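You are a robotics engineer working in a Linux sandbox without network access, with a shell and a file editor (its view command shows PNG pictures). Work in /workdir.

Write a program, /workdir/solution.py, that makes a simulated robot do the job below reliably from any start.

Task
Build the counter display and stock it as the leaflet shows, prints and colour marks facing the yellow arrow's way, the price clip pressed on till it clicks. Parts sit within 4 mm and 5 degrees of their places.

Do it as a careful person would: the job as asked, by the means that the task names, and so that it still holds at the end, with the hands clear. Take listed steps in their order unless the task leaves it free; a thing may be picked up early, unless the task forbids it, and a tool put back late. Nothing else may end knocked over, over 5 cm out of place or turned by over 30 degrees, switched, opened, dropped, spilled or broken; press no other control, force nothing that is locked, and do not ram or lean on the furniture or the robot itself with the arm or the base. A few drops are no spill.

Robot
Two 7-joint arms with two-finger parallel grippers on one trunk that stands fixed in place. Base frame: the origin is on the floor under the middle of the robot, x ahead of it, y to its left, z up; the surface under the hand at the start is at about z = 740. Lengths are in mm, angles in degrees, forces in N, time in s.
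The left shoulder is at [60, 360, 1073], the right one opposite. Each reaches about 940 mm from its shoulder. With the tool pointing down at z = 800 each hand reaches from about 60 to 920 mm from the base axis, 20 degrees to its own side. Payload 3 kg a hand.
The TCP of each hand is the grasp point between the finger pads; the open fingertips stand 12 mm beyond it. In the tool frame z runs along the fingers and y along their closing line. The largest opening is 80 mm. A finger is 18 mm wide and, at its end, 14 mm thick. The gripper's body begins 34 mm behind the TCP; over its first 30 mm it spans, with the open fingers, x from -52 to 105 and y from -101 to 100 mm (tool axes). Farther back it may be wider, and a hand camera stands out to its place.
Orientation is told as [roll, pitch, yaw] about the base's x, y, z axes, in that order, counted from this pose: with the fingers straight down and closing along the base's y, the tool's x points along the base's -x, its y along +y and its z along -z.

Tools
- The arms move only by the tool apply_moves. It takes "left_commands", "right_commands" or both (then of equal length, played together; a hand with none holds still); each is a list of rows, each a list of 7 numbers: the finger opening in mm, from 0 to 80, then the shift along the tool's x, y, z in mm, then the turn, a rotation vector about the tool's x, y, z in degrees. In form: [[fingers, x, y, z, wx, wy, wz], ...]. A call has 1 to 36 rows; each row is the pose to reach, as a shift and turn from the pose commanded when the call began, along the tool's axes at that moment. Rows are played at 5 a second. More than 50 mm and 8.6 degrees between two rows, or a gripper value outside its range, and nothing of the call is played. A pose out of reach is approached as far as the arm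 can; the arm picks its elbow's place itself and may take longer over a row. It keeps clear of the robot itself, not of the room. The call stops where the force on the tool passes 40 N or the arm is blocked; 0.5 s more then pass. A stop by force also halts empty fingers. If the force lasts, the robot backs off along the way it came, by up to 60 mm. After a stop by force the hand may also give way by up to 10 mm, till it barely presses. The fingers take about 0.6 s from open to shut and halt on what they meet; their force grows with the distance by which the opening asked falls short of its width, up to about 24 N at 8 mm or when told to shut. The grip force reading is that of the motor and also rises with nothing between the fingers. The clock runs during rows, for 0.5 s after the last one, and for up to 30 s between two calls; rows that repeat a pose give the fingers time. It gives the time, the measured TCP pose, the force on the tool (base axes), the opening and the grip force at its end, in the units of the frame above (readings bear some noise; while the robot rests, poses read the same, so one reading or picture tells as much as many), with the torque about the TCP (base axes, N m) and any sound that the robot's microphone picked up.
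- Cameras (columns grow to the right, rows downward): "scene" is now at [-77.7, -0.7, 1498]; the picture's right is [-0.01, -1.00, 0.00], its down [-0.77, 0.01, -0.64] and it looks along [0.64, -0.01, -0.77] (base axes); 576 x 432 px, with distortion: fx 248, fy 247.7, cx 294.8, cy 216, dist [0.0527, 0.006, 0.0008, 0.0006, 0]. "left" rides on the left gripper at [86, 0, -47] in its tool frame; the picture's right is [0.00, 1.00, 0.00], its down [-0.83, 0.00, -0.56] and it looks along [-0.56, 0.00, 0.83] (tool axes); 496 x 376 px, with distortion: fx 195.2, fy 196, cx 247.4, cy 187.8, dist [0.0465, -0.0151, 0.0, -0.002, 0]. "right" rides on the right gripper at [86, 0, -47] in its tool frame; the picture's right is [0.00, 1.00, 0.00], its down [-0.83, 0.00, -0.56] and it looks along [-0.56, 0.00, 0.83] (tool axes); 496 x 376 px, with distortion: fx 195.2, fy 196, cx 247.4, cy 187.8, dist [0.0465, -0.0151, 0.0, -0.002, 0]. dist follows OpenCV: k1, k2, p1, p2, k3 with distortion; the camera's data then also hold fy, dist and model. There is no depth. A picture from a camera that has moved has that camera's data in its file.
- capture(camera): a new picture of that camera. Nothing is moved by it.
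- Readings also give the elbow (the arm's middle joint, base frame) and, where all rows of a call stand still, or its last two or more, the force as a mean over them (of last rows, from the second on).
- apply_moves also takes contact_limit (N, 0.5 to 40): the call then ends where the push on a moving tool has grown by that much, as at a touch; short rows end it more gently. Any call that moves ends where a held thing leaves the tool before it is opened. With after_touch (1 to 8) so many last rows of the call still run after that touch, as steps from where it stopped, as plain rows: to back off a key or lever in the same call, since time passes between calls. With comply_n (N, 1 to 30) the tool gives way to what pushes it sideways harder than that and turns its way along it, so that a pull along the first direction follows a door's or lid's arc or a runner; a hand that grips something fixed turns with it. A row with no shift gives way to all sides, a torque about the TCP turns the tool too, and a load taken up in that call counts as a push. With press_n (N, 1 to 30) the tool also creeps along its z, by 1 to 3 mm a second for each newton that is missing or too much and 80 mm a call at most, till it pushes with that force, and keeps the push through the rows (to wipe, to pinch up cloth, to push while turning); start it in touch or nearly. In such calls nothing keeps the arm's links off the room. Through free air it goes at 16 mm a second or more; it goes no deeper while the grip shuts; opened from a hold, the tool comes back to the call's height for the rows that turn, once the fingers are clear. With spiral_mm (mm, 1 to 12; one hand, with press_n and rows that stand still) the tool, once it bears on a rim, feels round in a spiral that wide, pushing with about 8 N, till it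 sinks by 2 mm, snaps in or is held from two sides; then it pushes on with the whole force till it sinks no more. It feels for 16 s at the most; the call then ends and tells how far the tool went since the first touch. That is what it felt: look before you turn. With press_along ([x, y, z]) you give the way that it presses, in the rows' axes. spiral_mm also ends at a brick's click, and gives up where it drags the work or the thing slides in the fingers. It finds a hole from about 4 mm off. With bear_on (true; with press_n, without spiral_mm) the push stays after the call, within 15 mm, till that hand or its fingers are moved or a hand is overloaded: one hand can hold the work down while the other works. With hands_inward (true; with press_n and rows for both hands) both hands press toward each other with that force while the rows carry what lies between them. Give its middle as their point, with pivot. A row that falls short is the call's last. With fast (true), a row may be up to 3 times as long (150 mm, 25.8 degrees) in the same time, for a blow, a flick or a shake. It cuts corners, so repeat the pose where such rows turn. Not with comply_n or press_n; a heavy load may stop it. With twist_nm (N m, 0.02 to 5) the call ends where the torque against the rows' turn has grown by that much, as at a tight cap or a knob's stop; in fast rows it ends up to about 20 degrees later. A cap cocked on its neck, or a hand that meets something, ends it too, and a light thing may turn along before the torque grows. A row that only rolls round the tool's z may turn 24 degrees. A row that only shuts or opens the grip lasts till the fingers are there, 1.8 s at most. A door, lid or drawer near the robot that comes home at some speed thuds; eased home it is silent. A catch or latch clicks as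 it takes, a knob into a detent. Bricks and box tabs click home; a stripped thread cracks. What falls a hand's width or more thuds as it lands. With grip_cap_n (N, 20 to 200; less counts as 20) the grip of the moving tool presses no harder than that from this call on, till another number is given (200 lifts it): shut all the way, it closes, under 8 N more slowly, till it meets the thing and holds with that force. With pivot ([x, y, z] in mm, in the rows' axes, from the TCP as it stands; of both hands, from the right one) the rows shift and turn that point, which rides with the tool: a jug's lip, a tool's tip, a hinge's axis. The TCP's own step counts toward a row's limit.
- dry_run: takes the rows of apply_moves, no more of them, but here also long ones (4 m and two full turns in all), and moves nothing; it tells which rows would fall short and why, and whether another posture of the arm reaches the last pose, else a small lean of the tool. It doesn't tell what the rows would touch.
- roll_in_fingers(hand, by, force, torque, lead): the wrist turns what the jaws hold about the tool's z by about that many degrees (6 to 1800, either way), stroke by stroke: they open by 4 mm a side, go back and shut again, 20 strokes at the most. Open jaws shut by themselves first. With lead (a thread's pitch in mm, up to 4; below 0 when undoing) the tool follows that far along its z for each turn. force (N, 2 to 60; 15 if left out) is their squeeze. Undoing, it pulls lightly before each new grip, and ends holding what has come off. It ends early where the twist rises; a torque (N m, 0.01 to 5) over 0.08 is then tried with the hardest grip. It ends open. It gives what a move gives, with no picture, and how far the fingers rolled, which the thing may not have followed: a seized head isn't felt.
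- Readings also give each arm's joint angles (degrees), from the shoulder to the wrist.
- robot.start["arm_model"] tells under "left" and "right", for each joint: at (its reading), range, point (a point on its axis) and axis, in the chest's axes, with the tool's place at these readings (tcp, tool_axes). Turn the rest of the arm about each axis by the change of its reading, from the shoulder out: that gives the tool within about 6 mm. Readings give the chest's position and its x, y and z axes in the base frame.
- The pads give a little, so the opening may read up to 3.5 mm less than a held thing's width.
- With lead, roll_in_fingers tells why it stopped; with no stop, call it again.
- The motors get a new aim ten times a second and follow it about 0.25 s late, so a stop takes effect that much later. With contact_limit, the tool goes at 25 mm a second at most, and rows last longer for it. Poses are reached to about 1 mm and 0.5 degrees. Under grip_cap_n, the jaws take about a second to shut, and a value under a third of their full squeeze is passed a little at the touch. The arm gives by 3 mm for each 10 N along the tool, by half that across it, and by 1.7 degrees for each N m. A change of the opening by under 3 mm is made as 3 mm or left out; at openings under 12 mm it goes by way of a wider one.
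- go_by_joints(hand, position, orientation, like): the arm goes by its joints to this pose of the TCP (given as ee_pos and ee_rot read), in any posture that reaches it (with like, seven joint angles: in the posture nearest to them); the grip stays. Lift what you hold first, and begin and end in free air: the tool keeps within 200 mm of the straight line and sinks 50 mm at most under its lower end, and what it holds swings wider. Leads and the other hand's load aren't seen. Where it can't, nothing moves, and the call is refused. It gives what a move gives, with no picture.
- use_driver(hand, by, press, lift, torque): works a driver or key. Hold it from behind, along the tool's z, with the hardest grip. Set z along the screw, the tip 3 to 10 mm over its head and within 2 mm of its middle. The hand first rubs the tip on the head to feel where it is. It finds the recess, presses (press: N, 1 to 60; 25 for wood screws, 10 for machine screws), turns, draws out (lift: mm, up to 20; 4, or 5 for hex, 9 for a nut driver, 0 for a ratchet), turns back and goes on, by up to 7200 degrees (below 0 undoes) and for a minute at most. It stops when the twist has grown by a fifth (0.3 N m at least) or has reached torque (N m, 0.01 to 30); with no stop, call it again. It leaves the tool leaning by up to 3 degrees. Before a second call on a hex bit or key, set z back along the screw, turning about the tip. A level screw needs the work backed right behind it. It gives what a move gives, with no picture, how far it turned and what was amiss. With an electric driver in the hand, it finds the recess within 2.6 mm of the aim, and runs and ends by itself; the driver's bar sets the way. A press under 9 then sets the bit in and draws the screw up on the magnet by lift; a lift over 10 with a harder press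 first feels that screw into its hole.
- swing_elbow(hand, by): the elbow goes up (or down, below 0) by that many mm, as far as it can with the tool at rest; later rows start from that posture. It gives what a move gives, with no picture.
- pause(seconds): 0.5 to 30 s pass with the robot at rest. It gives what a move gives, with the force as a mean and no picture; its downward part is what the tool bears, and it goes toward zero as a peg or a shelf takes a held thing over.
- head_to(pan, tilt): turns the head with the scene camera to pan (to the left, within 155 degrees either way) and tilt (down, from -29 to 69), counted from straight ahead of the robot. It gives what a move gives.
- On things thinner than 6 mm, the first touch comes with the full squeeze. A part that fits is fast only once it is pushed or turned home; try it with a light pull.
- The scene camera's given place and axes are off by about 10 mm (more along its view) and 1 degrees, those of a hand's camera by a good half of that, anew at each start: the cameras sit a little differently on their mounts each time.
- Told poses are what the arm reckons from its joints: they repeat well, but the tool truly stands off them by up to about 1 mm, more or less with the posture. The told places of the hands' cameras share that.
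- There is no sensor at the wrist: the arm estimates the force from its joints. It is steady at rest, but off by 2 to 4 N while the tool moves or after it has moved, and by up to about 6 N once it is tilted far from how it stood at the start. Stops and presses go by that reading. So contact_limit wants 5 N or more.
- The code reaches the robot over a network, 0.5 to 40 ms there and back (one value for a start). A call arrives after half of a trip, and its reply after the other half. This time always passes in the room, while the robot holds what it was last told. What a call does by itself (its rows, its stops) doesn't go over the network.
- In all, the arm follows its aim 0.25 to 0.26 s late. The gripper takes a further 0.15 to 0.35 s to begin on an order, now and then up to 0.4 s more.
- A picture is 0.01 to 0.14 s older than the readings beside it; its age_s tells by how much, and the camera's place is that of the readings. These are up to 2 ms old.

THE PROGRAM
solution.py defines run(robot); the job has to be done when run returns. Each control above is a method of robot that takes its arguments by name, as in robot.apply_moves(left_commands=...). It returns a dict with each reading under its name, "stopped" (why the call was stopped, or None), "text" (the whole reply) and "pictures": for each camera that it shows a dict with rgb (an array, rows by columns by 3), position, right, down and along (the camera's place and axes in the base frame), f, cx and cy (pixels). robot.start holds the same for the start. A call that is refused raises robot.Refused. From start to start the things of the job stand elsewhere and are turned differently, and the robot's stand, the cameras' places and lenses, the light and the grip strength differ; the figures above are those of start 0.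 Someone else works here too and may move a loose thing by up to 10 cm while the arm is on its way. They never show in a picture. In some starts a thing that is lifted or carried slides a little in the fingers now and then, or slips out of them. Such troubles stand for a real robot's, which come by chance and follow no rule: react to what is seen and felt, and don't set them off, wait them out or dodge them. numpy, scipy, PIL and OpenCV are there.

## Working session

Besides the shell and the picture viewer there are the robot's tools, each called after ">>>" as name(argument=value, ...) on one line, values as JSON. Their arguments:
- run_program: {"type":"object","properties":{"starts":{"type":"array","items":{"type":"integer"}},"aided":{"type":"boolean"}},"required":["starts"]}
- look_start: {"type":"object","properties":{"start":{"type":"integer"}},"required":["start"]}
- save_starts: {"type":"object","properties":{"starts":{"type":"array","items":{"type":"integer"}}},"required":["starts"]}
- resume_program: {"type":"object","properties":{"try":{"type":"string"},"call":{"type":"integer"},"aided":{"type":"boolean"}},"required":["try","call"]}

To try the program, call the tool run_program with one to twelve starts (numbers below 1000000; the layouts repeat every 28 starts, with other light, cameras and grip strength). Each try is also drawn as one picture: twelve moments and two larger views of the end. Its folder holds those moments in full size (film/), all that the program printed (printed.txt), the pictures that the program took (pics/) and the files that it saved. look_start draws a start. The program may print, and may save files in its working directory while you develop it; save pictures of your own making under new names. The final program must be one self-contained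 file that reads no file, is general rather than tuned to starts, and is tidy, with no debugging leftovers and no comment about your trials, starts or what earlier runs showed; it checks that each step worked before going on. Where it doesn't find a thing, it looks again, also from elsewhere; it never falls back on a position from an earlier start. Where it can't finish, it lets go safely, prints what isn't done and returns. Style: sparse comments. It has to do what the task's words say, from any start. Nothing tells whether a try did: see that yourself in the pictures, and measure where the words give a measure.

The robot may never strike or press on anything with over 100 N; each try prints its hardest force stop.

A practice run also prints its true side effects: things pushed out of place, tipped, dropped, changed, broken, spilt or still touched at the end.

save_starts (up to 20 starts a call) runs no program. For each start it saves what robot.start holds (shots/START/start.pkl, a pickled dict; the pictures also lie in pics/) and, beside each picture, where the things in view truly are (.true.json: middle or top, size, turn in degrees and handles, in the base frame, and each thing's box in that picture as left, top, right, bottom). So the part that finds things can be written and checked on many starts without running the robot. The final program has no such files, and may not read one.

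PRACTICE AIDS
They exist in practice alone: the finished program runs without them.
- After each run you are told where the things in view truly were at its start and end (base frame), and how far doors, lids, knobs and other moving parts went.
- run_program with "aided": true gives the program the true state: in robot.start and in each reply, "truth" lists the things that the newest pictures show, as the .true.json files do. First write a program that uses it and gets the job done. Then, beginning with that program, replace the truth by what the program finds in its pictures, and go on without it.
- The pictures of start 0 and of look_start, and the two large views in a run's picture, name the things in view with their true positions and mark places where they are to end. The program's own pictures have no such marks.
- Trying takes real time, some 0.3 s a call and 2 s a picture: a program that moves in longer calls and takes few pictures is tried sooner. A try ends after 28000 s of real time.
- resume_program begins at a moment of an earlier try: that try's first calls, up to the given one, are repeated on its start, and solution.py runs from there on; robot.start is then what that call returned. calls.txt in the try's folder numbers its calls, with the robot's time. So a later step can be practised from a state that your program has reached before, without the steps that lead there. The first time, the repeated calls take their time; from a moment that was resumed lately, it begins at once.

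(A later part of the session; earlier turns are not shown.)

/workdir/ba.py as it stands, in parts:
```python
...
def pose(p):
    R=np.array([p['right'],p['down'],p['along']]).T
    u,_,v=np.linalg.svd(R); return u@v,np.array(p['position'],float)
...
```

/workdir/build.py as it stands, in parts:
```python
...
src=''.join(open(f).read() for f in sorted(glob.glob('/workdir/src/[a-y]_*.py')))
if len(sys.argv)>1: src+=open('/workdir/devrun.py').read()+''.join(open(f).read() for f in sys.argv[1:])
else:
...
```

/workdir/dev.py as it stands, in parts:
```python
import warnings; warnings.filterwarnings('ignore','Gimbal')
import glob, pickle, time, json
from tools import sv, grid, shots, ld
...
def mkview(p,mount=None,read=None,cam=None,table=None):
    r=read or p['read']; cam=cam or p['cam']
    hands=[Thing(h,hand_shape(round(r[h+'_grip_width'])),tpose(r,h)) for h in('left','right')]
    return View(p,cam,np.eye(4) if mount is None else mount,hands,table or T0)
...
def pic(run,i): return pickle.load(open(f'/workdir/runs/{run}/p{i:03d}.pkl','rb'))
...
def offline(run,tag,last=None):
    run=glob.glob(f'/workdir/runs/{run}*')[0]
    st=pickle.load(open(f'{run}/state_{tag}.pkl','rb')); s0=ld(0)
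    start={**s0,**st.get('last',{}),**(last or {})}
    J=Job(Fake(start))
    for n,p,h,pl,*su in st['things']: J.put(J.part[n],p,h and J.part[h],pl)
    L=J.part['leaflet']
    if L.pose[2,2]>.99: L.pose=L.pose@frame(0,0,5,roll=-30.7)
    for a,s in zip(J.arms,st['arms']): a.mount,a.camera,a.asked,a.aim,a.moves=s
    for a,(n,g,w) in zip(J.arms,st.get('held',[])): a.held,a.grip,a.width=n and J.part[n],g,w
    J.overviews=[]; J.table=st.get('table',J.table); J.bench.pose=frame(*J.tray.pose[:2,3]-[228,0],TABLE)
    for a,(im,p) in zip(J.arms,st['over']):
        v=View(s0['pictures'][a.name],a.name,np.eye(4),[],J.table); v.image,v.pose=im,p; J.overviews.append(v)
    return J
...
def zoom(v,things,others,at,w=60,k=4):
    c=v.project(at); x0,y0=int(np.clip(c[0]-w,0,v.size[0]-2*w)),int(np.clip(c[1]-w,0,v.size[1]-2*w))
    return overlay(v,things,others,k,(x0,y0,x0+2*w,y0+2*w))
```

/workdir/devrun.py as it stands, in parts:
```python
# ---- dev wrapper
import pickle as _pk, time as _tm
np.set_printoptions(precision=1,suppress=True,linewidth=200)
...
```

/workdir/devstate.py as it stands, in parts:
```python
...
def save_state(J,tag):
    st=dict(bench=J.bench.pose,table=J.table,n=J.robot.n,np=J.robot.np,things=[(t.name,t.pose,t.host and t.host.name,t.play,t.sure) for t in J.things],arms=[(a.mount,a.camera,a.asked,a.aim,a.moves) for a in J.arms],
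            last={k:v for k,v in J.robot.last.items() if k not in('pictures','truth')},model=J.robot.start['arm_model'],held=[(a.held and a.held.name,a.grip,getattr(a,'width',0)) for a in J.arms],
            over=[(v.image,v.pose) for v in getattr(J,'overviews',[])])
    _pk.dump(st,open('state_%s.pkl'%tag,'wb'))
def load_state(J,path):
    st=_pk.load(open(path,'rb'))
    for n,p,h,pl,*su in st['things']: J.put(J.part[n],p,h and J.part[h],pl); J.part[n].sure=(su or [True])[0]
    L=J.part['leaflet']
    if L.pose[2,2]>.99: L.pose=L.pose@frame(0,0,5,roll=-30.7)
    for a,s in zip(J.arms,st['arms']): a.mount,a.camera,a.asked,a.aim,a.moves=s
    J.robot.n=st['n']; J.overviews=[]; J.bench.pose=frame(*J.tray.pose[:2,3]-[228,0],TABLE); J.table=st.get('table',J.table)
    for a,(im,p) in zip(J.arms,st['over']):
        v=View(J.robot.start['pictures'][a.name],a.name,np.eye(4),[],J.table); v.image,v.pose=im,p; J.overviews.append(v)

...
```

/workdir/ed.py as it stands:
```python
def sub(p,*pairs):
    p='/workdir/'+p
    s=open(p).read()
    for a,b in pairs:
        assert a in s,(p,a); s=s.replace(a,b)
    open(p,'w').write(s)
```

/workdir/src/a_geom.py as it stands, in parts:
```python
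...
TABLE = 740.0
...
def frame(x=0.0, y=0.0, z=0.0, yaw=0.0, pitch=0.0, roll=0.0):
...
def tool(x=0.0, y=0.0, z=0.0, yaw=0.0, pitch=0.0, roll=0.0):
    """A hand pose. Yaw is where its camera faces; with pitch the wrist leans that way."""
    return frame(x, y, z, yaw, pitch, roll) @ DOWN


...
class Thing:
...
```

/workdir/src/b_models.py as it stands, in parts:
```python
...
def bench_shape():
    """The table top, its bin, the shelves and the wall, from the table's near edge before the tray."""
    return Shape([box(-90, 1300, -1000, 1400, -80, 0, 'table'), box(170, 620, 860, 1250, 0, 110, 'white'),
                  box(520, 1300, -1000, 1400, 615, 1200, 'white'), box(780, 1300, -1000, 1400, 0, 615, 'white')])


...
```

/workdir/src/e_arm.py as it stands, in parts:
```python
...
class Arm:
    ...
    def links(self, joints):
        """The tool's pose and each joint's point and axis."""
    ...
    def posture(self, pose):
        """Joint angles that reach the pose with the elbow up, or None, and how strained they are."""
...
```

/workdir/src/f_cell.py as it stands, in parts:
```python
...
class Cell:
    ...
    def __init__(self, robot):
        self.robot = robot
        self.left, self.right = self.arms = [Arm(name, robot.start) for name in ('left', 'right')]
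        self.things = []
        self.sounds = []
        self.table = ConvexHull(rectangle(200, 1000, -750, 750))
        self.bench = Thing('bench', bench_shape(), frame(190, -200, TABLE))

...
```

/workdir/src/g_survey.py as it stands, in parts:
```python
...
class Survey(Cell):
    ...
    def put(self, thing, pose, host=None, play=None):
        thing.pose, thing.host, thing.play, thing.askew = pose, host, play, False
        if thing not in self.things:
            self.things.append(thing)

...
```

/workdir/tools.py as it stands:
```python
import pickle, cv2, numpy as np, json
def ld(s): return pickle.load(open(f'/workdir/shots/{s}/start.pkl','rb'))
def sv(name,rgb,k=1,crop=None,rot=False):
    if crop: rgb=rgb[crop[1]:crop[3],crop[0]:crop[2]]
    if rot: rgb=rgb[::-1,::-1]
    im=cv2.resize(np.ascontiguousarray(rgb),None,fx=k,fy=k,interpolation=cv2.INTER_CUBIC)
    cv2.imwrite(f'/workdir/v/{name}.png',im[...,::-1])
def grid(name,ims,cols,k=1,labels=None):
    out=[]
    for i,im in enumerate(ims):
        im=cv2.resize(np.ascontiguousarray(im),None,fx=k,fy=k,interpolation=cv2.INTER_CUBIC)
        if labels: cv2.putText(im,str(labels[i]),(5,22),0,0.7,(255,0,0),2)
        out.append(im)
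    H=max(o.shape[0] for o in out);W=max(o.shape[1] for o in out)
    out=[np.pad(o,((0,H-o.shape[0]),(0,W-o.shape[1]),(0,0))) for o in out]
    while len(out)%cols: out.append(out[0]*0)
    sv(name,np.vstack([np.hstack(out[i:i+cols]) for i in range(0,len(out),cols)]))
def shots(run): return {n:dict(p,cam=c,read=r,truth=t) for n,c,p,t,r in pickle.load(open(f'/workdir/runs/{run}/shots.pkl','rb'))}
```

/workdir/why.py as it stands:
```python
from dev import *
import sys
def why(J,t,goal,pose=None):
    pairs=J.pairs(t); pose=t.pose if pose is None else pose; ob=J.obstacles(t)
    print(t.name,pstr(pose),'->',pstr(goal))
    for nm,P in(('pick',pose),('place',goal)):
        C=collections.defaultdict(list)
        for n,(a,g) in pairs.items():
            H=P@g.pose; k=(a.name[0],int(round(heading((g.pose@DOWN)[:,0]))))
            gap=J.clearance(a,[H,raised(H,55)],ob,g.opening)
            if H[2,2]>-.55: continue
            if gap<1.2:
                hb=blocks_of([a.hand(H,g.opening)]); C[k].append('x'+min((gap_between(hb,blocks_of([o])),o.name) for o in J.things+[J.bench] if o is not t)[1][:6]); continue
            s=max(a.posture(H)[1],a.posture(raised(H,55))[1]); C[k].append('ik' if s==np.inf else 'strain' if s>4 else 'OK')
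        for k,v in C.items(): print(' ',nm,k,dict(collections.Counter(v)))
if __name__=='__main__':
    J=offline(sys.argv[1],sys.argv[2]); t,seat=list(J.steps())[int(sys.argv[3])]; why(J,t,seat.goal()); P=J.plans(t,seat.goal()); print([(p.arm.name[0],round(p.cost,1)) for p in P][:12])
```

>>> run_program(starts=[5,18,19,20,21,22,24,25])

```text
start 5: the program ran to its end; ended at 7 s after 5 calls; force stops 0; side effects: none; picture: runs/033_start5/film.png
truly, at the start (base frame, mm): display base middle [672.0, -13.0, 758.0], turned -101.0 degrees; stepped wing middle [665.0, 363.0, 849.0], turned -99.0 degrees; stepped wing middle [660.0, 329.0, 849.0], turned -99.0 degrees; back brace middle [649.0, 260.0, 777.0], turned -9.0 degrees; header card middle [654.0, 295.0, 799.0], turned -9.0 degrees; round topper middle [562.0, 218.0, 785.0], turned -9.0 degrees; lip balm tier middle [712.0, -310.0, 762.0], turned -90.0 degrees; lip balm carton middle [518.0, -310.0, 785.0], turned -90.0 degrees; lip balm carton middle [518.0, -198.0, 785.0], turned -90.0 degrees; lip balm carton middle [559.0, -515.0, 751.0], turned 1.0 degrees; serum tier middle [778.0, -310.0, 762.0], turned -90.0 degrees; serum bottle middle [518.0, -366.0, 788.0], turned -90.0 degrees; serum bottle middle [576.0, -343.0, 788.0], turned -90.0 degrees; serum bottle middle [682.0, -485.0, 779.0], turned -120.0 degrees; cream tier middle [646.0, -310.0, 762.0], turned -90.0 degrees; cream carton middle [484.0, -483.0, 782.0], turned -163.0 degrees
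truly, at the end (base frame, mm): display base middle [672.0, -13.0, 758.0], turned -101.0 degrees; stepped wing middle [665.0, 363.0, 849.0], turned -99.0 degrees; stepped wing middle [660.0, 329.0, 849.0], turned -99.0 degrees; back brace middle [649.0, 260.0, 777.0], turned -9.0 degrees; header card middle [654.0, 295.0, 799.0], turned -9.0 degrees; round topper middle [562.0, 218.0, 785.0], turned -9.0 degrees; lip balm tier middle [712.0, -310.0, 762.0], turned -90.0 degrees; lip balm carton middle [518.0, -310.0, 785.0], turned -90.0 degrees; lip balm carton middle [518.0, -198.0, 785.0], turned -90.0 degrees; lip balm carton middle [559.0, -515.0, 751.0], turned 1.0 degrees; serum tier middle [778.0, -310.0, 762.0], turned -90.0 degrees; serum bottle middle [518.0, -366.0, 788.0], turned -90.0 degrees; serum bottle middle [576.0, -343.0, 788.0], turned -90.0 degrees; serum bottle middle [682.0, -485.0, 779.0], turned -120.0 degrees; cream tier middle [646.0, -310.0, 762.0], turned -90.0 degrees; cream carton middle [484.0, -483.0, 782.0], turned -163.0 degrees

start 18: the program ran to its end; ended at 845 s after 525 calls; force stops 0; side effects: none; picture: runs/033_start18/film.png
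truly, at the start (base frame, mm): display base middle [463.0, -4.0, 758.0], turned -2.0 degrees; stepped wing middle [453.0, 360.0, 849.0], turned -93.0 degrees; stepped wing middle [451.0, 325.0, 849.0], turned -93.0 degrees; back brace middle [446.0, 255.0, 777.0], turned -3.0 degrees; header card middle [448.0, 290.0, 799.0], turned -3.0 degrees; round topper middle [363.0, 205.0, 785.0], turned -3.0 degrees; lip balm tier middle [532.0, -310.0, 762.0], turned -90.0 degrees; lip balm carton middle [338.0, -310.0, 785.0], turned -90.0 degrees; lip balm carton middle [338.0, -198.0, 785.0], turned -90.0 degrees; lip balm carton middle [277.0, -285.0, 776.0], turned -30.0 degrees; serum tier middle [598.0, -310.0, 762.0], turned -90.0 degrees; serum bottle middle [338.0, -366.0, 788.0], turned -90.0 degrees; serum bottle middle [396.0, -343.0, 788.0], turned -90.0 degrees; serum bottle middle [338.0, -254.0, 788.0], turned -90.0 degrees; cream tier middle [466.0, -310.0, 762.0], turned -90.0 degrees; cream carton middle [395.0, -531.0, 753.0], turned -180.0 degrees
truly, at the end (base frame, mm): display base middle [460.0, -1.0, 758.0], turned -2.0 degrees; stepped wing middle [572.0, 7.0, 844.0], turned -2.0 degrees; stepped wing middle [349.0, 16.0, 844.0], turned -2.0 degrees; back brace middle [463.0, 95.0, 812.0], turned -2.0 degrees; header card middle [349.0, 297.0, 799.0], turned -3.0 degrees; round topper middle [363.0, 205.0, 785.0], turned -3.0 degrees; lip balm tier middle [459.0, -57.0, 793.0], turned -2.0 degrees; lip balm carton middle [287.0, -235.0, 755.0], turned -173.0 degrees; lip balm carton middle [338.0, -198.0, 785.0], turned -90.0 degrees; lip balm carton middle [276.0, -286.0, 776.0], turned -28.0 degrees; serum tier middle [460.0, -8.0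, 829.0], turned -3.0 degrees; serum bottle middle [394.0, -6.0, 861.0], turned -143.0 degrees; serum bottle middle [461.0, -8.0, 861.0], turned -146.0 degrees; serum bottle middle [526.0, -12.0, 861.0], turned -157.0 degrees; cream tier middle [462.0, 41.0, 865.0], turned -2.0 degrees; cream carton middle [396.0, 44.0, 900.0], turned -3.0 degrees
solution.py:595: RuntimeWarning: invalid value encountered in log
  ratio = np.log((np.maximum(seen, 0) + 15) / (expected + 15))
the pink lip balm has left the fingers; looking for it again

start 19: the program ran to its end; ended at 940 s after 631 calls; force stops 0; side effects: none; picture: runs/033_start19/film.png
truly, at the start (base frame, mm): display base middle [465.0, 137.0, 758.0], turned -87.0 degrees; stepped wing middle [515.0, 534.0, 849.0], turned -102.0 degrees; stepped wing middle [508.0, 500.0, 849.0], turned -102.0 degrees; back brace middle [493.0, 431.0, 777.0], turned -12.0 degrees; header card middle [500.0, 466.0, 799.0], turned -12.0 degrees; round topper middle [403.0, 393.0, 785.0], turned -12.0 degrees; lip balm tier middle [562.0, -160.0, 762.0], turned -90.0 degrees; lip balm carton middle [368.0, -160.0, 785.0], turned -90.0 degrees; lip balm carton middle [368.0, -48.0, 785.0], turned -90.0 degrees; lip balm carton middle [359.0, -336.0, 776.0], turned 92.0 degrees; serum tier middle [628.0, -160.0, 762.0], turned -90.0 degrees; serum bottle middle [368.0, -216.0, 788.0], turned -90.0 degrees; serum bottle middle [426.0, -193.0, 788.0], turned -90.0 degrees; serum bottle middle [368.0, -104.0, 788.0], turned -90.0 degrees; cream tier middle [496.0, -160.0, 762.0], turned -90.0 degrees; cream carton middle [452.0, -380.0, 758.0], turned -116.0 degrees
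truly, at the end (base frame, mm): display base middle [466.0, 139.0, 758.0], turned -86.0 degrees; stepped wing middle [486.0, 28.0, 844.0], turned -86.0 degrees; stepped wing middle [472.0, 251.0, 844.0], turned -86.0 degrees; back brace middle [562.0, 145.0, 812.0], turned -86.0 degrees; header card middle [541.0, 143.0, 942.0], turned -86.0 degrees; round topper middle [546.0, 68.0, 990.0], turned -86.0 degrees; lip balm tier middle [409.0, 135.0, 793.0], turned -86.0 degrees; lip balm carton middle [404.0, 200.0, 822.0], turned -86.0 degrees; lip balm carton middle [409.0, 135.0, 822.0], turned -87.0 degrees; lip balm carton middle [414.0, 70.0, 822.0], turned -86.0 degrees; serum tier middle [460.0, 138.0, 829.0], turned -86.0 degrees; serum bottle middle [456.0, 203.0, 861.0], turned -154.0 degrees; serum bottle middle [460.0, 137.0, 861.0], turned 98.0 degrees; serum bottle middle [464.0, 73.0, 861.0], turned 27.0 degrees; cream tier middle [507.0, 140.0, 865.0], turned -86.0 degrees; cream carton middle [503.0, 206.0, 900.0], turned -86.0 degrees
solution.py:1530: UserWarning: Gimbal lock detected. Setting third angle to zero since it is not possible to uniquely determine all angles.
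  self.find(thing, evidence, guesses=[hole.pose])
solution.py:1561: UserWarning: Gimbal lock detected. Setting third angle to zero since it is not possible to uniquely determine all angles.
  if not self.find(thing, evidence, (thing.middle, 130), [thing.pose], askew):

start 20: the program ran to its end; ended at 1131 s after 702 calls; force stops 0; side effects: none; picture: runs/033_start20/film.png
truly, at the start (base frame, mm): display base middle [423.0, 30.0, 758.0], turned -92.0 degrees; stepped wing middle [419.0, 392.0, 849.0], turned -94.0 degrees; stepped wing middle [417.0, 355.0, 849.0], turned -94.0 degrees; back brace middle [412.0, 286.0, 777.0], turned -4.0 degrees; header card middle [414.0, 321.0, 799.0], turned -4.0 degrees; round topper middle [329.0, 235.0, 785.0], turned -4.0 degrees; lip balm tier middle [462.0, -260.0, 762.0], turned -90.0 degrees; lip balm carton middle [268.0, -260.0, 785.0], turned -90.0 degrees; lip balm carton middle [268.0, -148.0, 785.0], turned -90.0 degrees; serum tier middle [528.0, -260.0, 762.0], turned -90.0 degrees; serum bottle middle [268.0, -316.0, 788.0], turned -90.0 degrees; serum bottle middle [326.0, -293.0, 788.0], turned -90.0 degrees; serum bottle middle [268.0, -204.0, 788.0], turned -90.0 degrees; cream tier middle [396.0, -260.0, 762.0], turned -90.0 degrees; cream carton middle [327.0, -428.0, 782.0], turned 27.0 degrees; cream carton middle [326.0, -161.0, 791.0], turned -90.0 degrees
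truly, at the end (base frame, mm): display base middle [426.0, 29.0, 758.0], turned -92.0 degrees; stepped wing middle [434.0, -82.0, 844.0], turned -92.0 degrees; stepped wing middle [444.0, 140.0, 844.0], turned -92.0 degrees; back brace middle [522.0, 26.0, 812.0], turned -92.0 degrees; header card middle [502.0, 26.0, 942.0], turned -92.0 degrees; round topper middle [498.0, -49.0, 990.0], turned -92.0 degrees; lip balm tier middle [371.0, 31.0, 793.0], turned -92.0 degrees; lip balm carton middle [374.0, 97.0, 822.0], turned -92.0 degrees; lip balm carton middle [371.0, 31.0, 822.0], turned -93.0 degrees; lip balm carton middle [368.0, -37.0, 822.0], turned -92.0 degrees; serum tier middle [419.0, 30.0, 829.0], turned -92.0 degrees; serum bottle middle [422.0, 95.0, 861.0], turned 75.0 degrees; serum bottle middle [419.0, 30.0, 861.0], turned 98.0 degrees; serum bottle middle [416.0, -36.0, 861.0], turned 19.0 degrees; cream tier middle [469.0, 28.0, 865.0], turned -92.0 degrees; cream carton middle [472.0, 94.0, 900.0], turned -93.0 degrees
solution.py:1561: UserWarning: Gimbal lock detected. Setting third angle to zero since it is not possible to uniquely determine all angles.
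  if not self.find(thing, evidence, (thing.middle, 130), [thing.pose], askew):

start 21: the program ran to its end; ended at 1143 s after 708 calls; force stops 0; side effects: none; picture: runs/033_start21/film.png
truly, at the start (base frame, mm): display base middle [423.0, 92.0, 758.0], turned -91.0 degrees; stepped wing middle [451.0, 448.0, 849.0], turned -94.0 degrees; stepped wing middle [448.0, 413.0, 849.0], turned -94.0 degrees; back brace middle [443.0, 343.0, 777.0], turned -4.0 degrees; header card middle [445.0, 378.0, 799.0], turned -4.0 degrees; round topper middle [360.0, 293.0, 785.0], turned -4.0 degrees; lip balm tier middle [515.0, -193.0, 762.0], turned -89.0 degrees; lip balm carton middle [321.0, -195.0, 785.0], turned -89.0 degrees; lip balm carton middle [320.0, -83.0, 785.0], turned -89.0 degrees; lip balm carton middle [395.0, -377.0, 776.0], turned 7.0 degrees; serum tier middle [581.0, -192.0, 762.0], turned -89.0 degrees; serum bottle middle [322.0, -251.0, 788.0], turned -89.0 degrees; serum bottle middle [379.0, -227.0, 788.0], turned -89.0 degrees; serum bottle middle [320.0, -139.0, 788.0], turned -89.0 degrees; cream tier middle [449.0, -194.0, 762.0], turned -89.0 degrees; cream carton middle [475.0, -380.0, 782.0], turned -9.0 degrees
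truly, at the end (base frame, mm): display base middle [424.0, 92.0, 758.0], turned -91.0 degrees; stepped wing middle [432.0, -20.0, 844.0], turned -92.0 degrees; stepped wing middle [439.0, 203.0, 844.0], turned -92.0 degrees; back brace middle [519.0, 89.0, 812.0], turned -92.0 degrees; header card middle [498.0, 90.0, 942.0], turned -92.0 degrees; round topper middle [495.0, 16.0, 990.0], turned -92.0 degrees; lip balm tier middle [367.0, 94.0, 793.0], turned -92.0 degrees; lip balm carton middle [369.0, 160.0, 822.0], turned -92.0 degrees; lip balm carton middle [366.0, 93.0, 822.0], turned -92.0 degrees; lip balm carton middle [365.0, 28.0, 822.0], turned -92.0 degrees; serum tier middle [416.0, 92.0, 829.0], turned -92.0 degrees; serum bottle middle [418.0, 158.0, 861.0], turned -152.0 degrees; serum bottle middle [416.0, 91.0, 861.0], turned 88.0 degrees; serum bottle middle [414.0, 25.0, 861.0], turned 143.0 degrees; cream tier middle [464.0, 91.0, 865.0], turned -91.0 degrees; cream carton middle [465.0, 157.0, 900.0], turned -92.0 degrees
the yellow serum has left the fingers; looking for it again

start 22: the program ran to its end; ended at 997 s after 647 calls; force stops 0; side effects: none; picture: runs/033_start22/film.png
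truly, at the start (base frame, mm): display base middle [544.0, 182.0, 758.0], turned -3.0 degrees; stepped wing middle [602.0, 525.0, 849.0], turned -92.0 degrees; stepped wing middle [600.0, 490.0, 849.0], turned -92.0 degrees; back brace middle [597.0, 420.0, 777.0], turned -2.0 degrees; header card middle [599.0, 455.0, 799.0], turned -2.0 degrees; round topper middle [515.0, 368.0, 785.0], turned -2.0 degrees; lip balm tier middle [662.0, -160.0, 762.0], turned -90.0 degrees; lip balm carton middle [468.0, -160.0, 785.0], turned -90.0 degrees; lip balm carton middle [468.0, -48.0, 785.0], turned -90.0 degrees; lip balm carton middle [496.0, -327.0, 776.0], turned -113.0 degrees; serum tier middle [728.0, -160.0, 762.0], turned -90.0 degrees; serum bottle middle [468.0, -216.0, 788.0], turned -90.0 degrees; serum bottle middle [526.0, -193.0, 788.0], turned -90.0 degrees; serum bottle middle [468.0, -104.0, 788.0], turned -90.0 degrees; cream tier middle [596.0, -160.0, 762.0], turned -90.0 degrees; cream carton middle [526.0, -259.0, 791.0], turned -90.0 degrees
truly, at the end (base frame, mm): display base middle [545.0, 182.0, 758.0], turned -3.0 degrees; stepped wing middle [656.0, 189.0, 844.0], turned -3.0 degrees; stepped wing middle [434.0, 200.0, 844.0], turned -3.0 degrees; back brace middle [549.0, 277.0, 812.0], turned -3.0 degrees; header card middle [548.0, 258.0, 942.0], turned -3.0 degrees; round topper middle [623.0, 254.0, 990.0], turned -3.0 degrees; lip balm tier middle [542.0, 126.0, 793.0], turned -3.0 degrees; lip balm carton middle [477.0, 128.0, 822.0], turned -3.0 degrees; lip balm carton middle [542.0, 125.0, 822.0], turned -2.0 degrees; lip balm carton middle [609.0, 123.0, 822.0], turned -3.0 degrees; serum tier middle [545.0, 174.0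, 829.0], turned -3.0 degrees; serum bottle middle [480.0, 178.0, 861.0], turned -177.0 degrees; serum bottle middle [544.0, 174.0, 861.0], turned -138.0 degrees; serum bottle middle [611.0, 170.0, 861.0], turned -94.0 degrees; cream tier middle [547.0, 224.0, 865.0], turned -3.0 degrees; cream carton middle [482.0, 228.0, 900.0], turned -3.0 degrees
the topper could not be reached by the fingers; looking for it again

start 24: the program ran to its end; ended at 1037 s after 640 calls; force stops 0; side effects: none; picture: runs/033_start24/film.png
truly, at the start (base frame, mm): display base middle [405.0, -34.0, 758.0], turned -176.0 degrees; stepped wing middle [421.0, 326.0, 849.0], turned -90.0 degrees; stepped wing middle [421.0, 293.0, 849.0], turned -90.0 degrees; back brace middle [420.0, 222.0, 777.0], turned 0.0 degrees; header card middle [420.0, 257.0, 799.0], turned 0.0 degrees; round topper middle [340.0, 167.0, 785.0], turned 0.0 degrees; lip balm tier middle [512.0, -360.0, 762.0], turned -90.0 degrees; lip balm carton middle [318.0, -360.0, 785.0], turned -90.0 degrees; lip balm carton middle [318.0, -248.0, 785.0], turned -90.0 degrees; lip balm carton middle [298.0, -538.0, 776.0], turned -33.0 degrees; serum tier middle [578.0, -360.0, 762.0], turned -90.0 degrees; serum bottle middle [318.0, -416.0, 788.0], turned -90.0 degrees; serum bottle middle [376.0, -393.0, 788.0], turned -90.0 degrees; serum bottle middle [318.0, -304.0, 788.0], turned -90.0 degrees; cream tier middle [446.0, -360.0, 762.0], turned -90.0 degrees; cream carton middle [376.0, -459.0, 791.0], turned -90.0 degrees
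truly, at the end (base frame, mm): display base middle [404.0, -35.0, 758.0], turned -176.0 degrees; stepped wing middle [294.0, -56.0, 844.0], turned -176.0 degrees; stepped wing middle [516.0, -40.0, 844.0], turned -176.0 degrees; back brace middle [412.0, -130.0, 812.0], turned -175.0 degrees; header card middle [411.0, -111.0, 942.0], turned -176.0 degrees; round topper middle [336.0, -116.0, 990.0], turned -176.0 degrees; lip balm tier middle [400.0, 21.0, 793.0], turned -175.0 degrees; lip balm carton middle [466.0, 26.0, 822.0], turned -175.0 degrees; lip balm carton middle [400.0, 21.0, 822.0], turned -175.0 degrees; lip balm carton middle [335.0, 15.0, 822.0], turned -176.0 degrees; serum tier middle [404.0, -28.0, 829.0], turned -176.0 degrees; serum bottle middle [470.0, -22.0, 861.0], turned -18.0 degrees; serum bottle middle [405.0, -28.0, 861.0], turned 2.0 degrees; serum bottle middle [338.0, -33.0, 861.0], turned -65.0 degrees; cream tier middle [408.0, -77.0, 865.0], turned -176.0 degrees; cream carton middle [473.0, -72.0, 900.0], turned -176.0 degrees

start 25: the program ran to its end; ended at 966 s after 634 calls; force stops 0; side effects: none; picture: runs/033_start25/film.png
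truly, at the start (base frame, mm): display base middle [481.0, 16.0, 758.0], turned -91.0 degrees; stepped wing middle [449.0, 384.0, 849.0], turned -101.0 degrees; stepped wing middle [443.0, 351.0, 849.0], turned -101.0 degrees; back brace middle [429.0, 282.0, 777.0], turned -11.0 degrees; header card middle [436.0, 317.0, 799.0], turned -11.0 degrees; round topper middle [340.0, 243.0, 785.0], turned -11.0 degrees; lip balm tier middle [499.0, -294.0, 762.0], turned -90.0 degrees; lip balm carton middle [305.0, -294.0, 785.0], turned -90.0 degrees; lip balm carton middle [305.0, -182.0, 785.0], turned -90.0 degrees; lip balm carton middle [302.0, -485.0, 776.0], turned 111.0 degrees; serum tier middle [565.0, -295.0, 762.0], turned -90.0 degrees; serum bottle middle [305.0, -350.0, 788.0], turned -90.0 degrees; serum bottle middle [363.0, -327.0, 788.0], turned -90.0 degrees; serum bottle middle [305.0, -238.0, 788.0], turned -90.0 degrees; cream tier middle [433.0, -294.0, 762.0], turned -90.0 degrees; cream carton middle [393.0, -476.0, 782.0], turned -71.0 degrees
truly, at the end (base frame, mm): display base middle [484.0, 16.0, 758.0], turned -91.0 degrees; stepped wing middle [495.0, -95.0, 844.0], turned -91.0 degrees; stepped wing middle [497.0, 128.0, 844.0], turned -91.0 degrees; back brace middle [579.0, 14.0, 812.0], turned -90.0 degrees; header card middle [559.0, 15.0, 942.0], turned -91.0 degrees; round topper middle [559.0, -61.0, 990.0], turned -91.0 degrees; lip balm tier middle [427.0, 17.0, 793.0], turned -91.0 degrees; lip balm carton middle [428.0, 83.0, 822.0], turned -90.0 degrees; lip balm carton middle [427.0, 18.0, 822.0], turned -91.0 degrees; lip balm carton middle [427.0, -49.0, 822.0], turned -91.0 degrees; serum tier middle [476.0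, 16.0, 829.0], turned -91.0 degrees; serum bottle middle [477.0, 82.0, 861.0], turned 113.0 degrees; serum bottle middle [475.0, 16.0, 861.0], turned 111.0 degrees; serum bottle middle [475.0, -50.0, 861.0], turned 36.0 degrees; cream tier middle [525.0, 15.0, 865.0], turned -90.0 degrees; cream carton middle [524.0, 80.0, 900.0], turned -90.0 degrees
the header could not be reached by the fingers; looking for it again
```

```bash
cd /workdir && python an.py 033 | cut -c1-330
```

```text
##### 033_start18
  1 near wing @119 | rechk -0 -1 -0 -0 -0 0 0.28
  6 cream tier @274 | set down cream tier left -0.2
  13 pink lip balm @492 | FAIL Trouble('there is no way to take the pink lip balm') fetch:2378 < install:2398 < run:2503 t845; #506 stopped in row 12 (left hand): the held thing left the tool;; MOVED the pink lip balm has left the fingers
##### 033_start19
  6 cream tier @238 | set down cream tier left -0.0
  12 yellow serum @435 | slid -0 0 -0 -0 -0 0 0.12
  50 inspect @618 | DONE t940; NOTE inspect []
##### 033_start20
  0 clip @50 | slid -9 -6 -8 -1 -0 -0 0.34; slid -0 -0 5 0 0 -1 0.63; slid 7 -0 4 -0 0 -0 0.73; left 3.2
  5 serum tier @232 | set down serum tier left 0.1
  6 cream tier @282 | set down cream tier left 0.5
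  13 pink lip balm @496 | set down pink lip balm left 1.7; rechk -4 -4 0 0 0 -0 0.79
  50 inspect @689 | DONE t1131; sits 1 1 1 4 0 1; NOTE inspect []
##### 033_start21
  6 cream tier @272 | set down cream tier left -0.0
  12 yellow serum @459 | #472 heard: thud; MOVED the yellow serum has left the fingers
  14 green lip balm @571 | sits 1 3 0 3 0 0
  16 header @627 | rechk -0 -4 -0 -3 -0 0 0.35; slid -6 1 -4 0 0 0 0.73
  17 topper @657 | rechk 0 -3 0 -0 -0 1 0.53
  50 inspect @697 | DONE t1143; sits 0 1 1 4 0 0; sits 1 2 1 4 1 1; sits 0 1 1 4 0 0; sits 0 3 1 0 0 0; NOTE inspect []
##### 033_start22
  0 clip @50 | left 3.0
  6 cream tier @234 | set down cream tier left 0.0
  11 green serum @398 | slid -1 0 14 -0 0 -0 0.59
  17 topper @578 | MOVED the topper could not be reached by the fingers
  50 inspect @634 | DONE t997; NOTE inspect []
##### 033_start24
  6 cream tier @244 | set down cream tier left 1.1
  16 header @552 | left 23.5
  50 inspect @627 | DONE t1037; sits 0 3 1 0 0 0; sits 2 3 1 0 0 0; sits 0 3 0 0 0 0; NOTE inspect []
##### 033_start25
  1 near wing @99 | left 32.0
  6 cream tier @252 | set down cream tier left 0.3
  16 header @548 | rechk 0 2 -0 2 -0 0 0.32; MOVED the header could not be reached by the fingers; sits 3 0 0 0 0 0
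  50 inspect @621 | DONE t966; NOTE inspect []
##### 033_start5
  survey | FAIL Trouble('there is no free way for the left hand') travel:1166 < survey:1637 < run:2498 t7
```

```bash
cd /workdir && python - <<'E'
from ed import sub
sub('src/f_cell.py',("frame(190, -200, TABLE))","frame(max(600, *(arm.pose[0, 3] for arm in self.arms)) - 410, -200, TABLE))"),
("        self.bench = Thing('bench', bench_shape(), frame(max(600, *(arm.pose[0, 3] for arm in self.arms)) - 410, -200, TABLE))","        edge = max(600, *(arm.pose[0, 3] for arm in self.arms)) - 410\n        self.bench = Thing('bench', bench_shape(), frame(edge, -200, TABLE))"))
sub('src/c_vision.py',("(expected + 15))","(np.maximum(expected, 0) + 15))"))
sub('devrun.py',("import pickle as _pk","import warnings; warnings.filterwarnings('ignore','Gimbal')\nimport pickle as _pk"))
sub('devstate.py',("t.play,t.sure) for","t.play,t.sure,t.askew) for"),("J.part[n].sure=(su or [True])[0]","J.part[n].sure,J.part[n].askew=(su+[False,False])[:2]"))
sub('dev.py',("for n,p,h,pl,*su in st['things']: J.put(J.part[n],p,h and J.part[h],pl)\n    L=","for n,p,h,pl,*su in st['things']: J.put(J.part[n],p,h and J.part[h],pl); J.part[n].askew=(su+[False,False])[1]\n    L="))
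E
for r in 22 25; do grep -B7 -A9 "could not be reached" runs/033_start$r/log.txt | grep -v "dry every" | cut -c1-175; echo; done; awk '/MOVED the pink lip/,0' runs/033_start18/log.txt | grep -v "^#" | cut -c1-150; python why.py 033_start18 99 13 | cut -c1-200 | head -12
```

```text
#597 apply l t926 n14 [516.2, 398.7, 853.7] [-2.4, 0.2, 1.6] w 21.9 F [-1.9, -0.4, -0.1]  
#598 capture left -> p120
  recheck topper 0.47 [ 0.9 -0.1  0.  -0.9  0.2  0.1]
#599 apply l t927 n1 [517.9, 400.0, 830.5] [-2.4, 0.1, 1.1] w 21.9 F [-1.0, -0.6, 2.9]  
#600 apply l t930 n17 [523.3, 400.9, 818.4] [-2.1, -0.7, 1.0] w 21.9 F [-0.1, -0.9, 2.7] {'contact_limit': 8} stopped in row 17 (left hand): the arm was blocked (forearm 
#601 apply l t931 n2 [515.9, 399.2, 852.2] [-2.1, 0.6, 1.3] w 21.9 F [0.9, 0.7, 0.0]  
  MOVED the topper could not be reached by the fingers
#602 apply l t934 n2 [516.0, 399.2, 852.4] [-2.1, 0.6, 1.3] w 79.9 F [0.9, 0.6, 0.0]  
#604 apply l t938 n19 [533.8, 431.4, 874.5] [-120.1, -14.3, 0.1] w 79.9 F [-0.6, -0.2, 0.3]  
#605 capture left -> p121
#607 apply l t941 n8 [509.2, 434.9, 873.2] [-75.2, -14.1, 0.1] w 79.9 F [-1.0, -1.2, 0.9]  
#608 capture left -> p122
  still there topper 0.45

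#555 apply l t856 n20 [354.6, 332.0, 890.2] [-12.2, 29.8, -1.0] w 21.6 F [0.9, 0.3, 1.4]  
#556 capture left -> p113
  recheck header 0.32 [ 0.5  1.5 -0.   2.5 -0.   0.5]
#557 apply l t857 n1 [354.9, 327.8, 867.4] [-10.2, 29.8, 1.8] w 21.6 F [0.8, 0.9, 1.1]  
#558 apply l t860 n17 [355.0, 329.4, 862.9] [-10.1, 29.8, 1.9] w 21.6 F [2.4, 0.1, 1.9] {'contact_limit': 8} stopped in row 8 (left hand): the force on the tool changed 
#559 apply l t860 n2 [354.0, 327.0, 891.1] [-9.9, 30.2, 2.4] w 21.6 F [0.8, 0.6, 0.1]  
  MOVED the header could not be reached by the fingers
#560 apply l t862 n2 [353.9, 327.2, 890.9] [-9.9, 30.2, 2.4] w 79.9 F [0.8, 0.6, 0.1]  
#562 apply l t868 n23 [373.9, 479.2, 900.3] [-105.0, -36.1, 0.0] w 79.9 F [2.4, -0.4, 0.0]  
#563 capture left -> p114
#565 apply l t869 n3 [374.0, 479.2, 900.4] [-104.9, -36.1, 0.0] w 79.9 F [2.4, -0.5, 0.0]  
#566 capture left -> p115
  still there header 0.52

  MOVED the pink lip balm has left the fingers
  search pink lip balm [(885, 0.43), (882, 0.43), (881, 0.43), (880, 0.43)]
  tumbled pink lip balm [(2555, 0.79), (2554, 0.79), (2546, 0.81), (2539, 0.8)]
  found pink lip balm 2556 0.66 0.79 (281.8 -198.8 752.4 | 7.4 -23.9 89.5) askew
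  turns pink lip balm [2061, 2060, 2055, 2053]
  search pink lip balm [(644, 0.43), (554, 0.38), (435, 0.32), (402, 0.3)]
  tumbled pink lip balm [(1513, 0.74), (1190, 0.66), (1157, 0.62), (1133, 0.63)]
  found pink lip balm 1513 0.60 0.74 (291.7 -270.8 754.1 | -172.1 -65.8 89.1) askew
  turns pink lip balm [1345, 1311, 1304, 1288]
  search pink lip balm [(1668, 0.67), (760, 0.41), (584, 0.34), (564, 0.34)]
  tumbled pink lip balm [(1712, 0.68), (1710, 0.68), (1376, 0.62), (1375, 0.62)]
  found pink lip balm 1669 0.59 0.67 (291.4 -270.7 754.1 | -172.4 -65.8 89.1) 
  turns pink lip balm [1623]
FAIL Trouble('there is no way to take the pink lip balm') fetch:2378 < install:2398 < run:2503
pink lip balm (291.4 -270.7 754.1 | yaw -172.43 p -65.85 r 89.11) -> (392.2 -53.8 785.2 | yaw -2.54 p -0.14 r 0.37)
  pick ('l', 0) {'xbench': 6}
  pick ('l', 180) {'xbench': 6}
  pick ('r', 0) {'xbench': 6}
  pick ('r', 180) {'xbench': 6}
  place ('l', 90) {'xpink s': 9, 'OK': 11, 'xpink c': 4, 'xgreen ': 2}
  place ('l', -90) {'xpink c': 12, 'OK': 8, 'xcream ': 4, 'xpink s': 1, 'xgreen ': 1}
  place ('l', 0) {'xpink s': 5, 'xpink c': 9, 'xcream ': 10, 'xgreen ': 2}
  place ('l', 180) {'xpink s': 5, 'xpink c': 9, 'xcream ': 10, 'xgreen ': 2}
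  place ('r', 90) {'xpink s': 9, 'OK': 11, 'xpink c': 4, 'xgreen ': 2}
  place ('r', -90) {'xpink c': 12, 'OK': 8, 'xcream ': 4, 'xpink s': 1, 'xgreen ': 1}
  place ('r', 0) {'xpink s': 5, 'xpink c': 9, 'xcream ': 10, 'xgreen ': 2}
```

```bash
cd /workdir && cat > last.py <<'E'
from dev import *
import sys,re
run,tag,name=sys.argv[1:4]; J=offline(run,tag); t=J.part[name]; N=len(glob.glob(f'runs/{run}/p[0-9]*.pkl')); k=int(sys.argv[4]) if len(sys.argv)>4 else 3
end=pickle.load(open(f'runs/{run}/state_{tag}.pkl','rb'))['np']
V=[mkview(p,getattr(J,p['cam']).mount,table=J.table) for p in (pic(run,i) for i in range(end-k,end))]
grid('a',[zoom(v,[t],J.things,t.middle,110,2) for v in V],3,1)
E
python last.py 033_start18 99 "pink lip balm" 3
```

```text
(no output)
```

View /workdir/v/a.png

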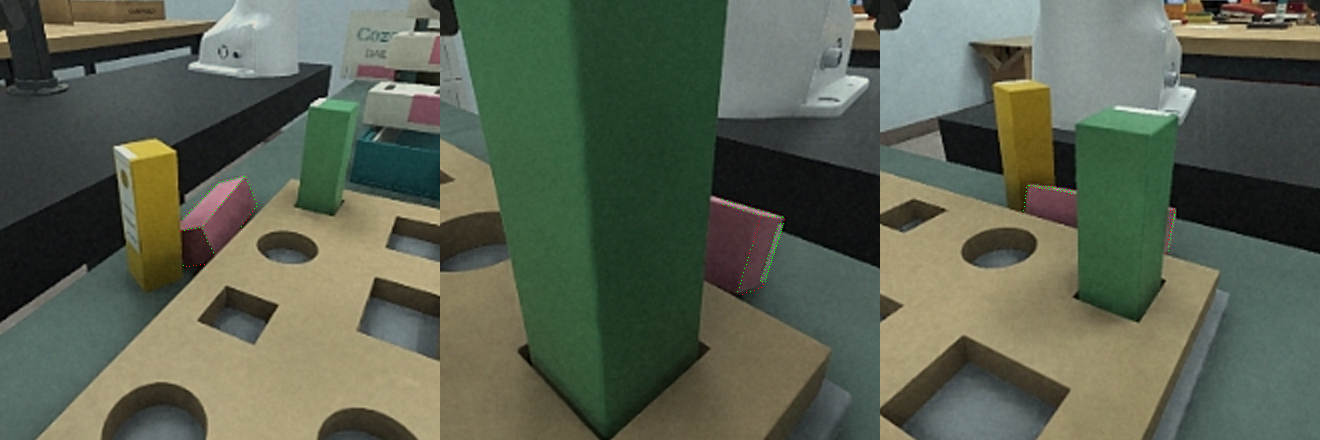

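```bash
cd /workdir && grep -n -i "blocked" runs/033_start22/calls.txt | cut -c1-400; python - <<'E'
from dev import *
for i in (112,116,119,120,121,123): r=pic('033_start22',i)['read']; print(i,r['left_joint angles'],r['left_elbow'],r['left_ee_pos'],r['right_ee_pos'])
E
awk '/== step 17/,0' runs/033_start22/log.txt | grep -v capture | cut -c1-150 | awk '!/dry/||!s[substr($0,6,60)]++' | head -14; ls runs/033_start22/film
```

```text
112 [-3.5, 48.6, 21.0, 62.7, 1.8, 90.2, -136.6] [349.0, 348.0, 1224.0] [730.6, 194.2, 962.5] [610.3, 124.5, 898.2]
116 [-8.3, -1.6, 20.0, 134.4, 0.1, 47.1, 8.0] [132.1, 342.1, 1391.0] [549.4, 259.4, 983.3] [548.2, 115.4, 1067.0]
119 [-19.0, 32.5, 5.2, 114.1, -5.3, 33.4, -102.4] [288.8, 431.0, 1295.0] [650.6, 504.6, 814.0] [429.6, -570.0, 1139.3]
120 [4.8, 9.1, -9.1, 145.7, -0.4, 25.3, -6.2] [190.9, 362.1, 1372.0] [516.2, 398.7, 853.7] [429.6, -570.0, 1139.2]
121 [-18.6, 11.8, 7.3, 134.6, 13.4, 44.0, -141.9] [201.0, 396.0, 1366.0] [533.8, 431.4, 874.5] [429.6, -569.9, 1139.2]
123 [1.0, 9.0, -5.4, 145.5, -1.6, 25.8, -4.6] [191.2, 366.0, 1371.9] [516.3, 398.4, 854.1] [429.6, -570.0, 1139.2]
== step 17 topper call 578
#579 dry every row is in reach
#580 apply r t902 n17 [429.4, -570.3, 1139.1] [-0.1, 0.0, 0.1] w 79.9 F [-0.4, 0.5, -0.6]  
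  plan rack left 5.6 (50.0 52.5 15.0 | -90.0 0.0 0.0) of 88
#582 apply l t903 n2 [549.2, 258.9, 1033.4] [-3.7, -0.1, 0.5] w 31.6 F [-1.4, -1.2, -0.2]  
#584 apply l t908 n24 [650.6, 504.6, 814.0] [-92.3, 0.2, 0.2] w 31.6 F [1.1, -2.7, -0.3]  
  recheck rack 0.70 [-0.6  0.3  0.   0.   0.   0.1]
  search rack []
#586 apply l t909 n1 [650.4, 505.1, 791.2] [-92.2, 0.1, -0.1] w 31.6 F [-1.3, -0.2, 0.7]  
#587 apply l t912 n15 [650.3, 504.6, 763.7] [-92.2, 0.1, -0.1] w 31.6 F [-0.2, -2.0, -1.5] {'contact_limit': 8} 
#588 apply l t914 n2 [650.4, 504.5, 763.6] [-92.2, 0.1, -0.1] w 15.9 F [0.4, -2.0, -1.6]  
#589 apply l t916 n10 [651.1, 542.5, 763.6] [-91.9, -0.1, -0.1] w 15.9 F [-1.5, -2.9, -0.4] {'contact_limit': 18} 
#590 apply l t917 n2 [651.1, 542.6, 763.6] [-91.9, -0.1, -0.1] w 15.9 F [-1.8, -2.6, -0.6]  
#591 apply l t918 n2 [651.1, 542.6, 763.6] [-91.9, -0.1, -0.1] w 31.9 F [-1.5, -1.6, -0.5]  
00_0s.png
01_42s.png
02_79s.png
03_117s.png
04_169s.png
05_239s.png
06_307s.png
07_431s.png
08_596s.png
09_777s.png
10_863s.png
11_997s.png
```

```bash
cd /workdir && awk '/still there topper/,0' runs/033_start22/log.txt | grep -v -E "capture|dry every" | cut -c1-170 | head -8; grep -h -o "the arm was blocked.*" runs/*/log.txt | cut -c1-100 | sort | uniq -c; python - <<'E'
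from dev import *
s=ld(0)['arm_model']['left']; print(s['range']); 
J=offline('033_start22',17); a=J.left
for z in (853,830,818,804):
    j,st=a.posture(tool(516,399,z,-2)); print(z,j,st,a.links(j)[1][3:].round().tolist())
E
python -c "
from PIL import Image
im=Image.open('/workdir/runs/033_start22/film.png'); print(im.size); Image.open('/workdir/runs/033_start22/film/11_997s.png').save('/workdir/v/a.png')"
```

```text
  still there topper 0.45
  plan topper left 1.2 (0.0 -3.9 19.0 | 0.0 0.0 0.0) of 18
#610 apply l t943 n2 [509.2, 434.9, 873.2] [-75.2, -14.1, 0.1] w 21.9 F [-1.0, -1.3, 0.9]  
#612 apply l t946 n14 [516.3, 398.4, 854.1] [-1.7, 0.4, 1.5] w 21.9 F [0.2, 0.7, -0.9]  
  recheck topper 0.50 [ 0.9 -0.3  0.  -0.7  0.2 -0.7]
#614 apply l t947 n1 [517.4, 399.8, 831.0] [-2.2, 0.4, 1.0] w 21.9 F [-0.8, 1.0, 0.8]  
#615 apply l t951 n15 [517.1, 399.7, 803.9] [-2.3, 0.3, 1.0] w 21.9 F [-0.5, -1.0, -0.8] {'contact_limit': 8} 
#616 apply l t952 n2 [516.9, 400.1, 804.0] [-2.3, 0.7, 1.0] w 2.7 F [-0.3, -0.8, -0.4]  
      1 the arm was blocked (forearm 
      1 the arm was blocked (hand on 
      2 the arm was blocked (hand on s
      1 the arm was blocked; the com
      1 the arm was blocked; the comm
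      2 the arm was blocked; the comma
[[-164.0, 164.0], [-99.0, 99.0], [-164.0, 164.0], [6.0, 174.0], [-164.0, 164.0], [-33.0, 179.0], [-209.0, 119.0]]
853 [ -4.89   9.11  -0.   145.71  -0.    25.18  -6.89] 0.17907559522482552 [[191.0, 371.0, 1372.0], [428.0, 392.0, 1060.0], [428.0, 392.0, 1060.0], [516.0, 399.0, 953.0]]
830 [ -4.89  12.87  -0.   145.44  -0.    21.7   -6.89] 0.17687338493006838 [[210.0, 373.0, 1363.0], [428.0, 391.0, 1037.0], [428.0, 391.0, 1037.0], [516.0, 399.0, 930.0]]
818 [ -4.89  14.89  -0.   145.19  -0.    19.93  -6.89] 0.17436376197443063 [[220.0, 374.0, 1358.0], [428.0, 391.0, 1025.0], [428.0, 391.0, 1025.0], [516.0, 399.0, 918.0]]
804 [ -4.89  17.28  -0.   144.81  -0.    17.91  -6.89] 0.17053628094001408 [[232.0, 375.0, 1351.0], [428.0, 391.0, 1011.0], [428.0, 391.0, 1011.0], [516.0, 399.0, 904.0]]
(1280, 1000)
```

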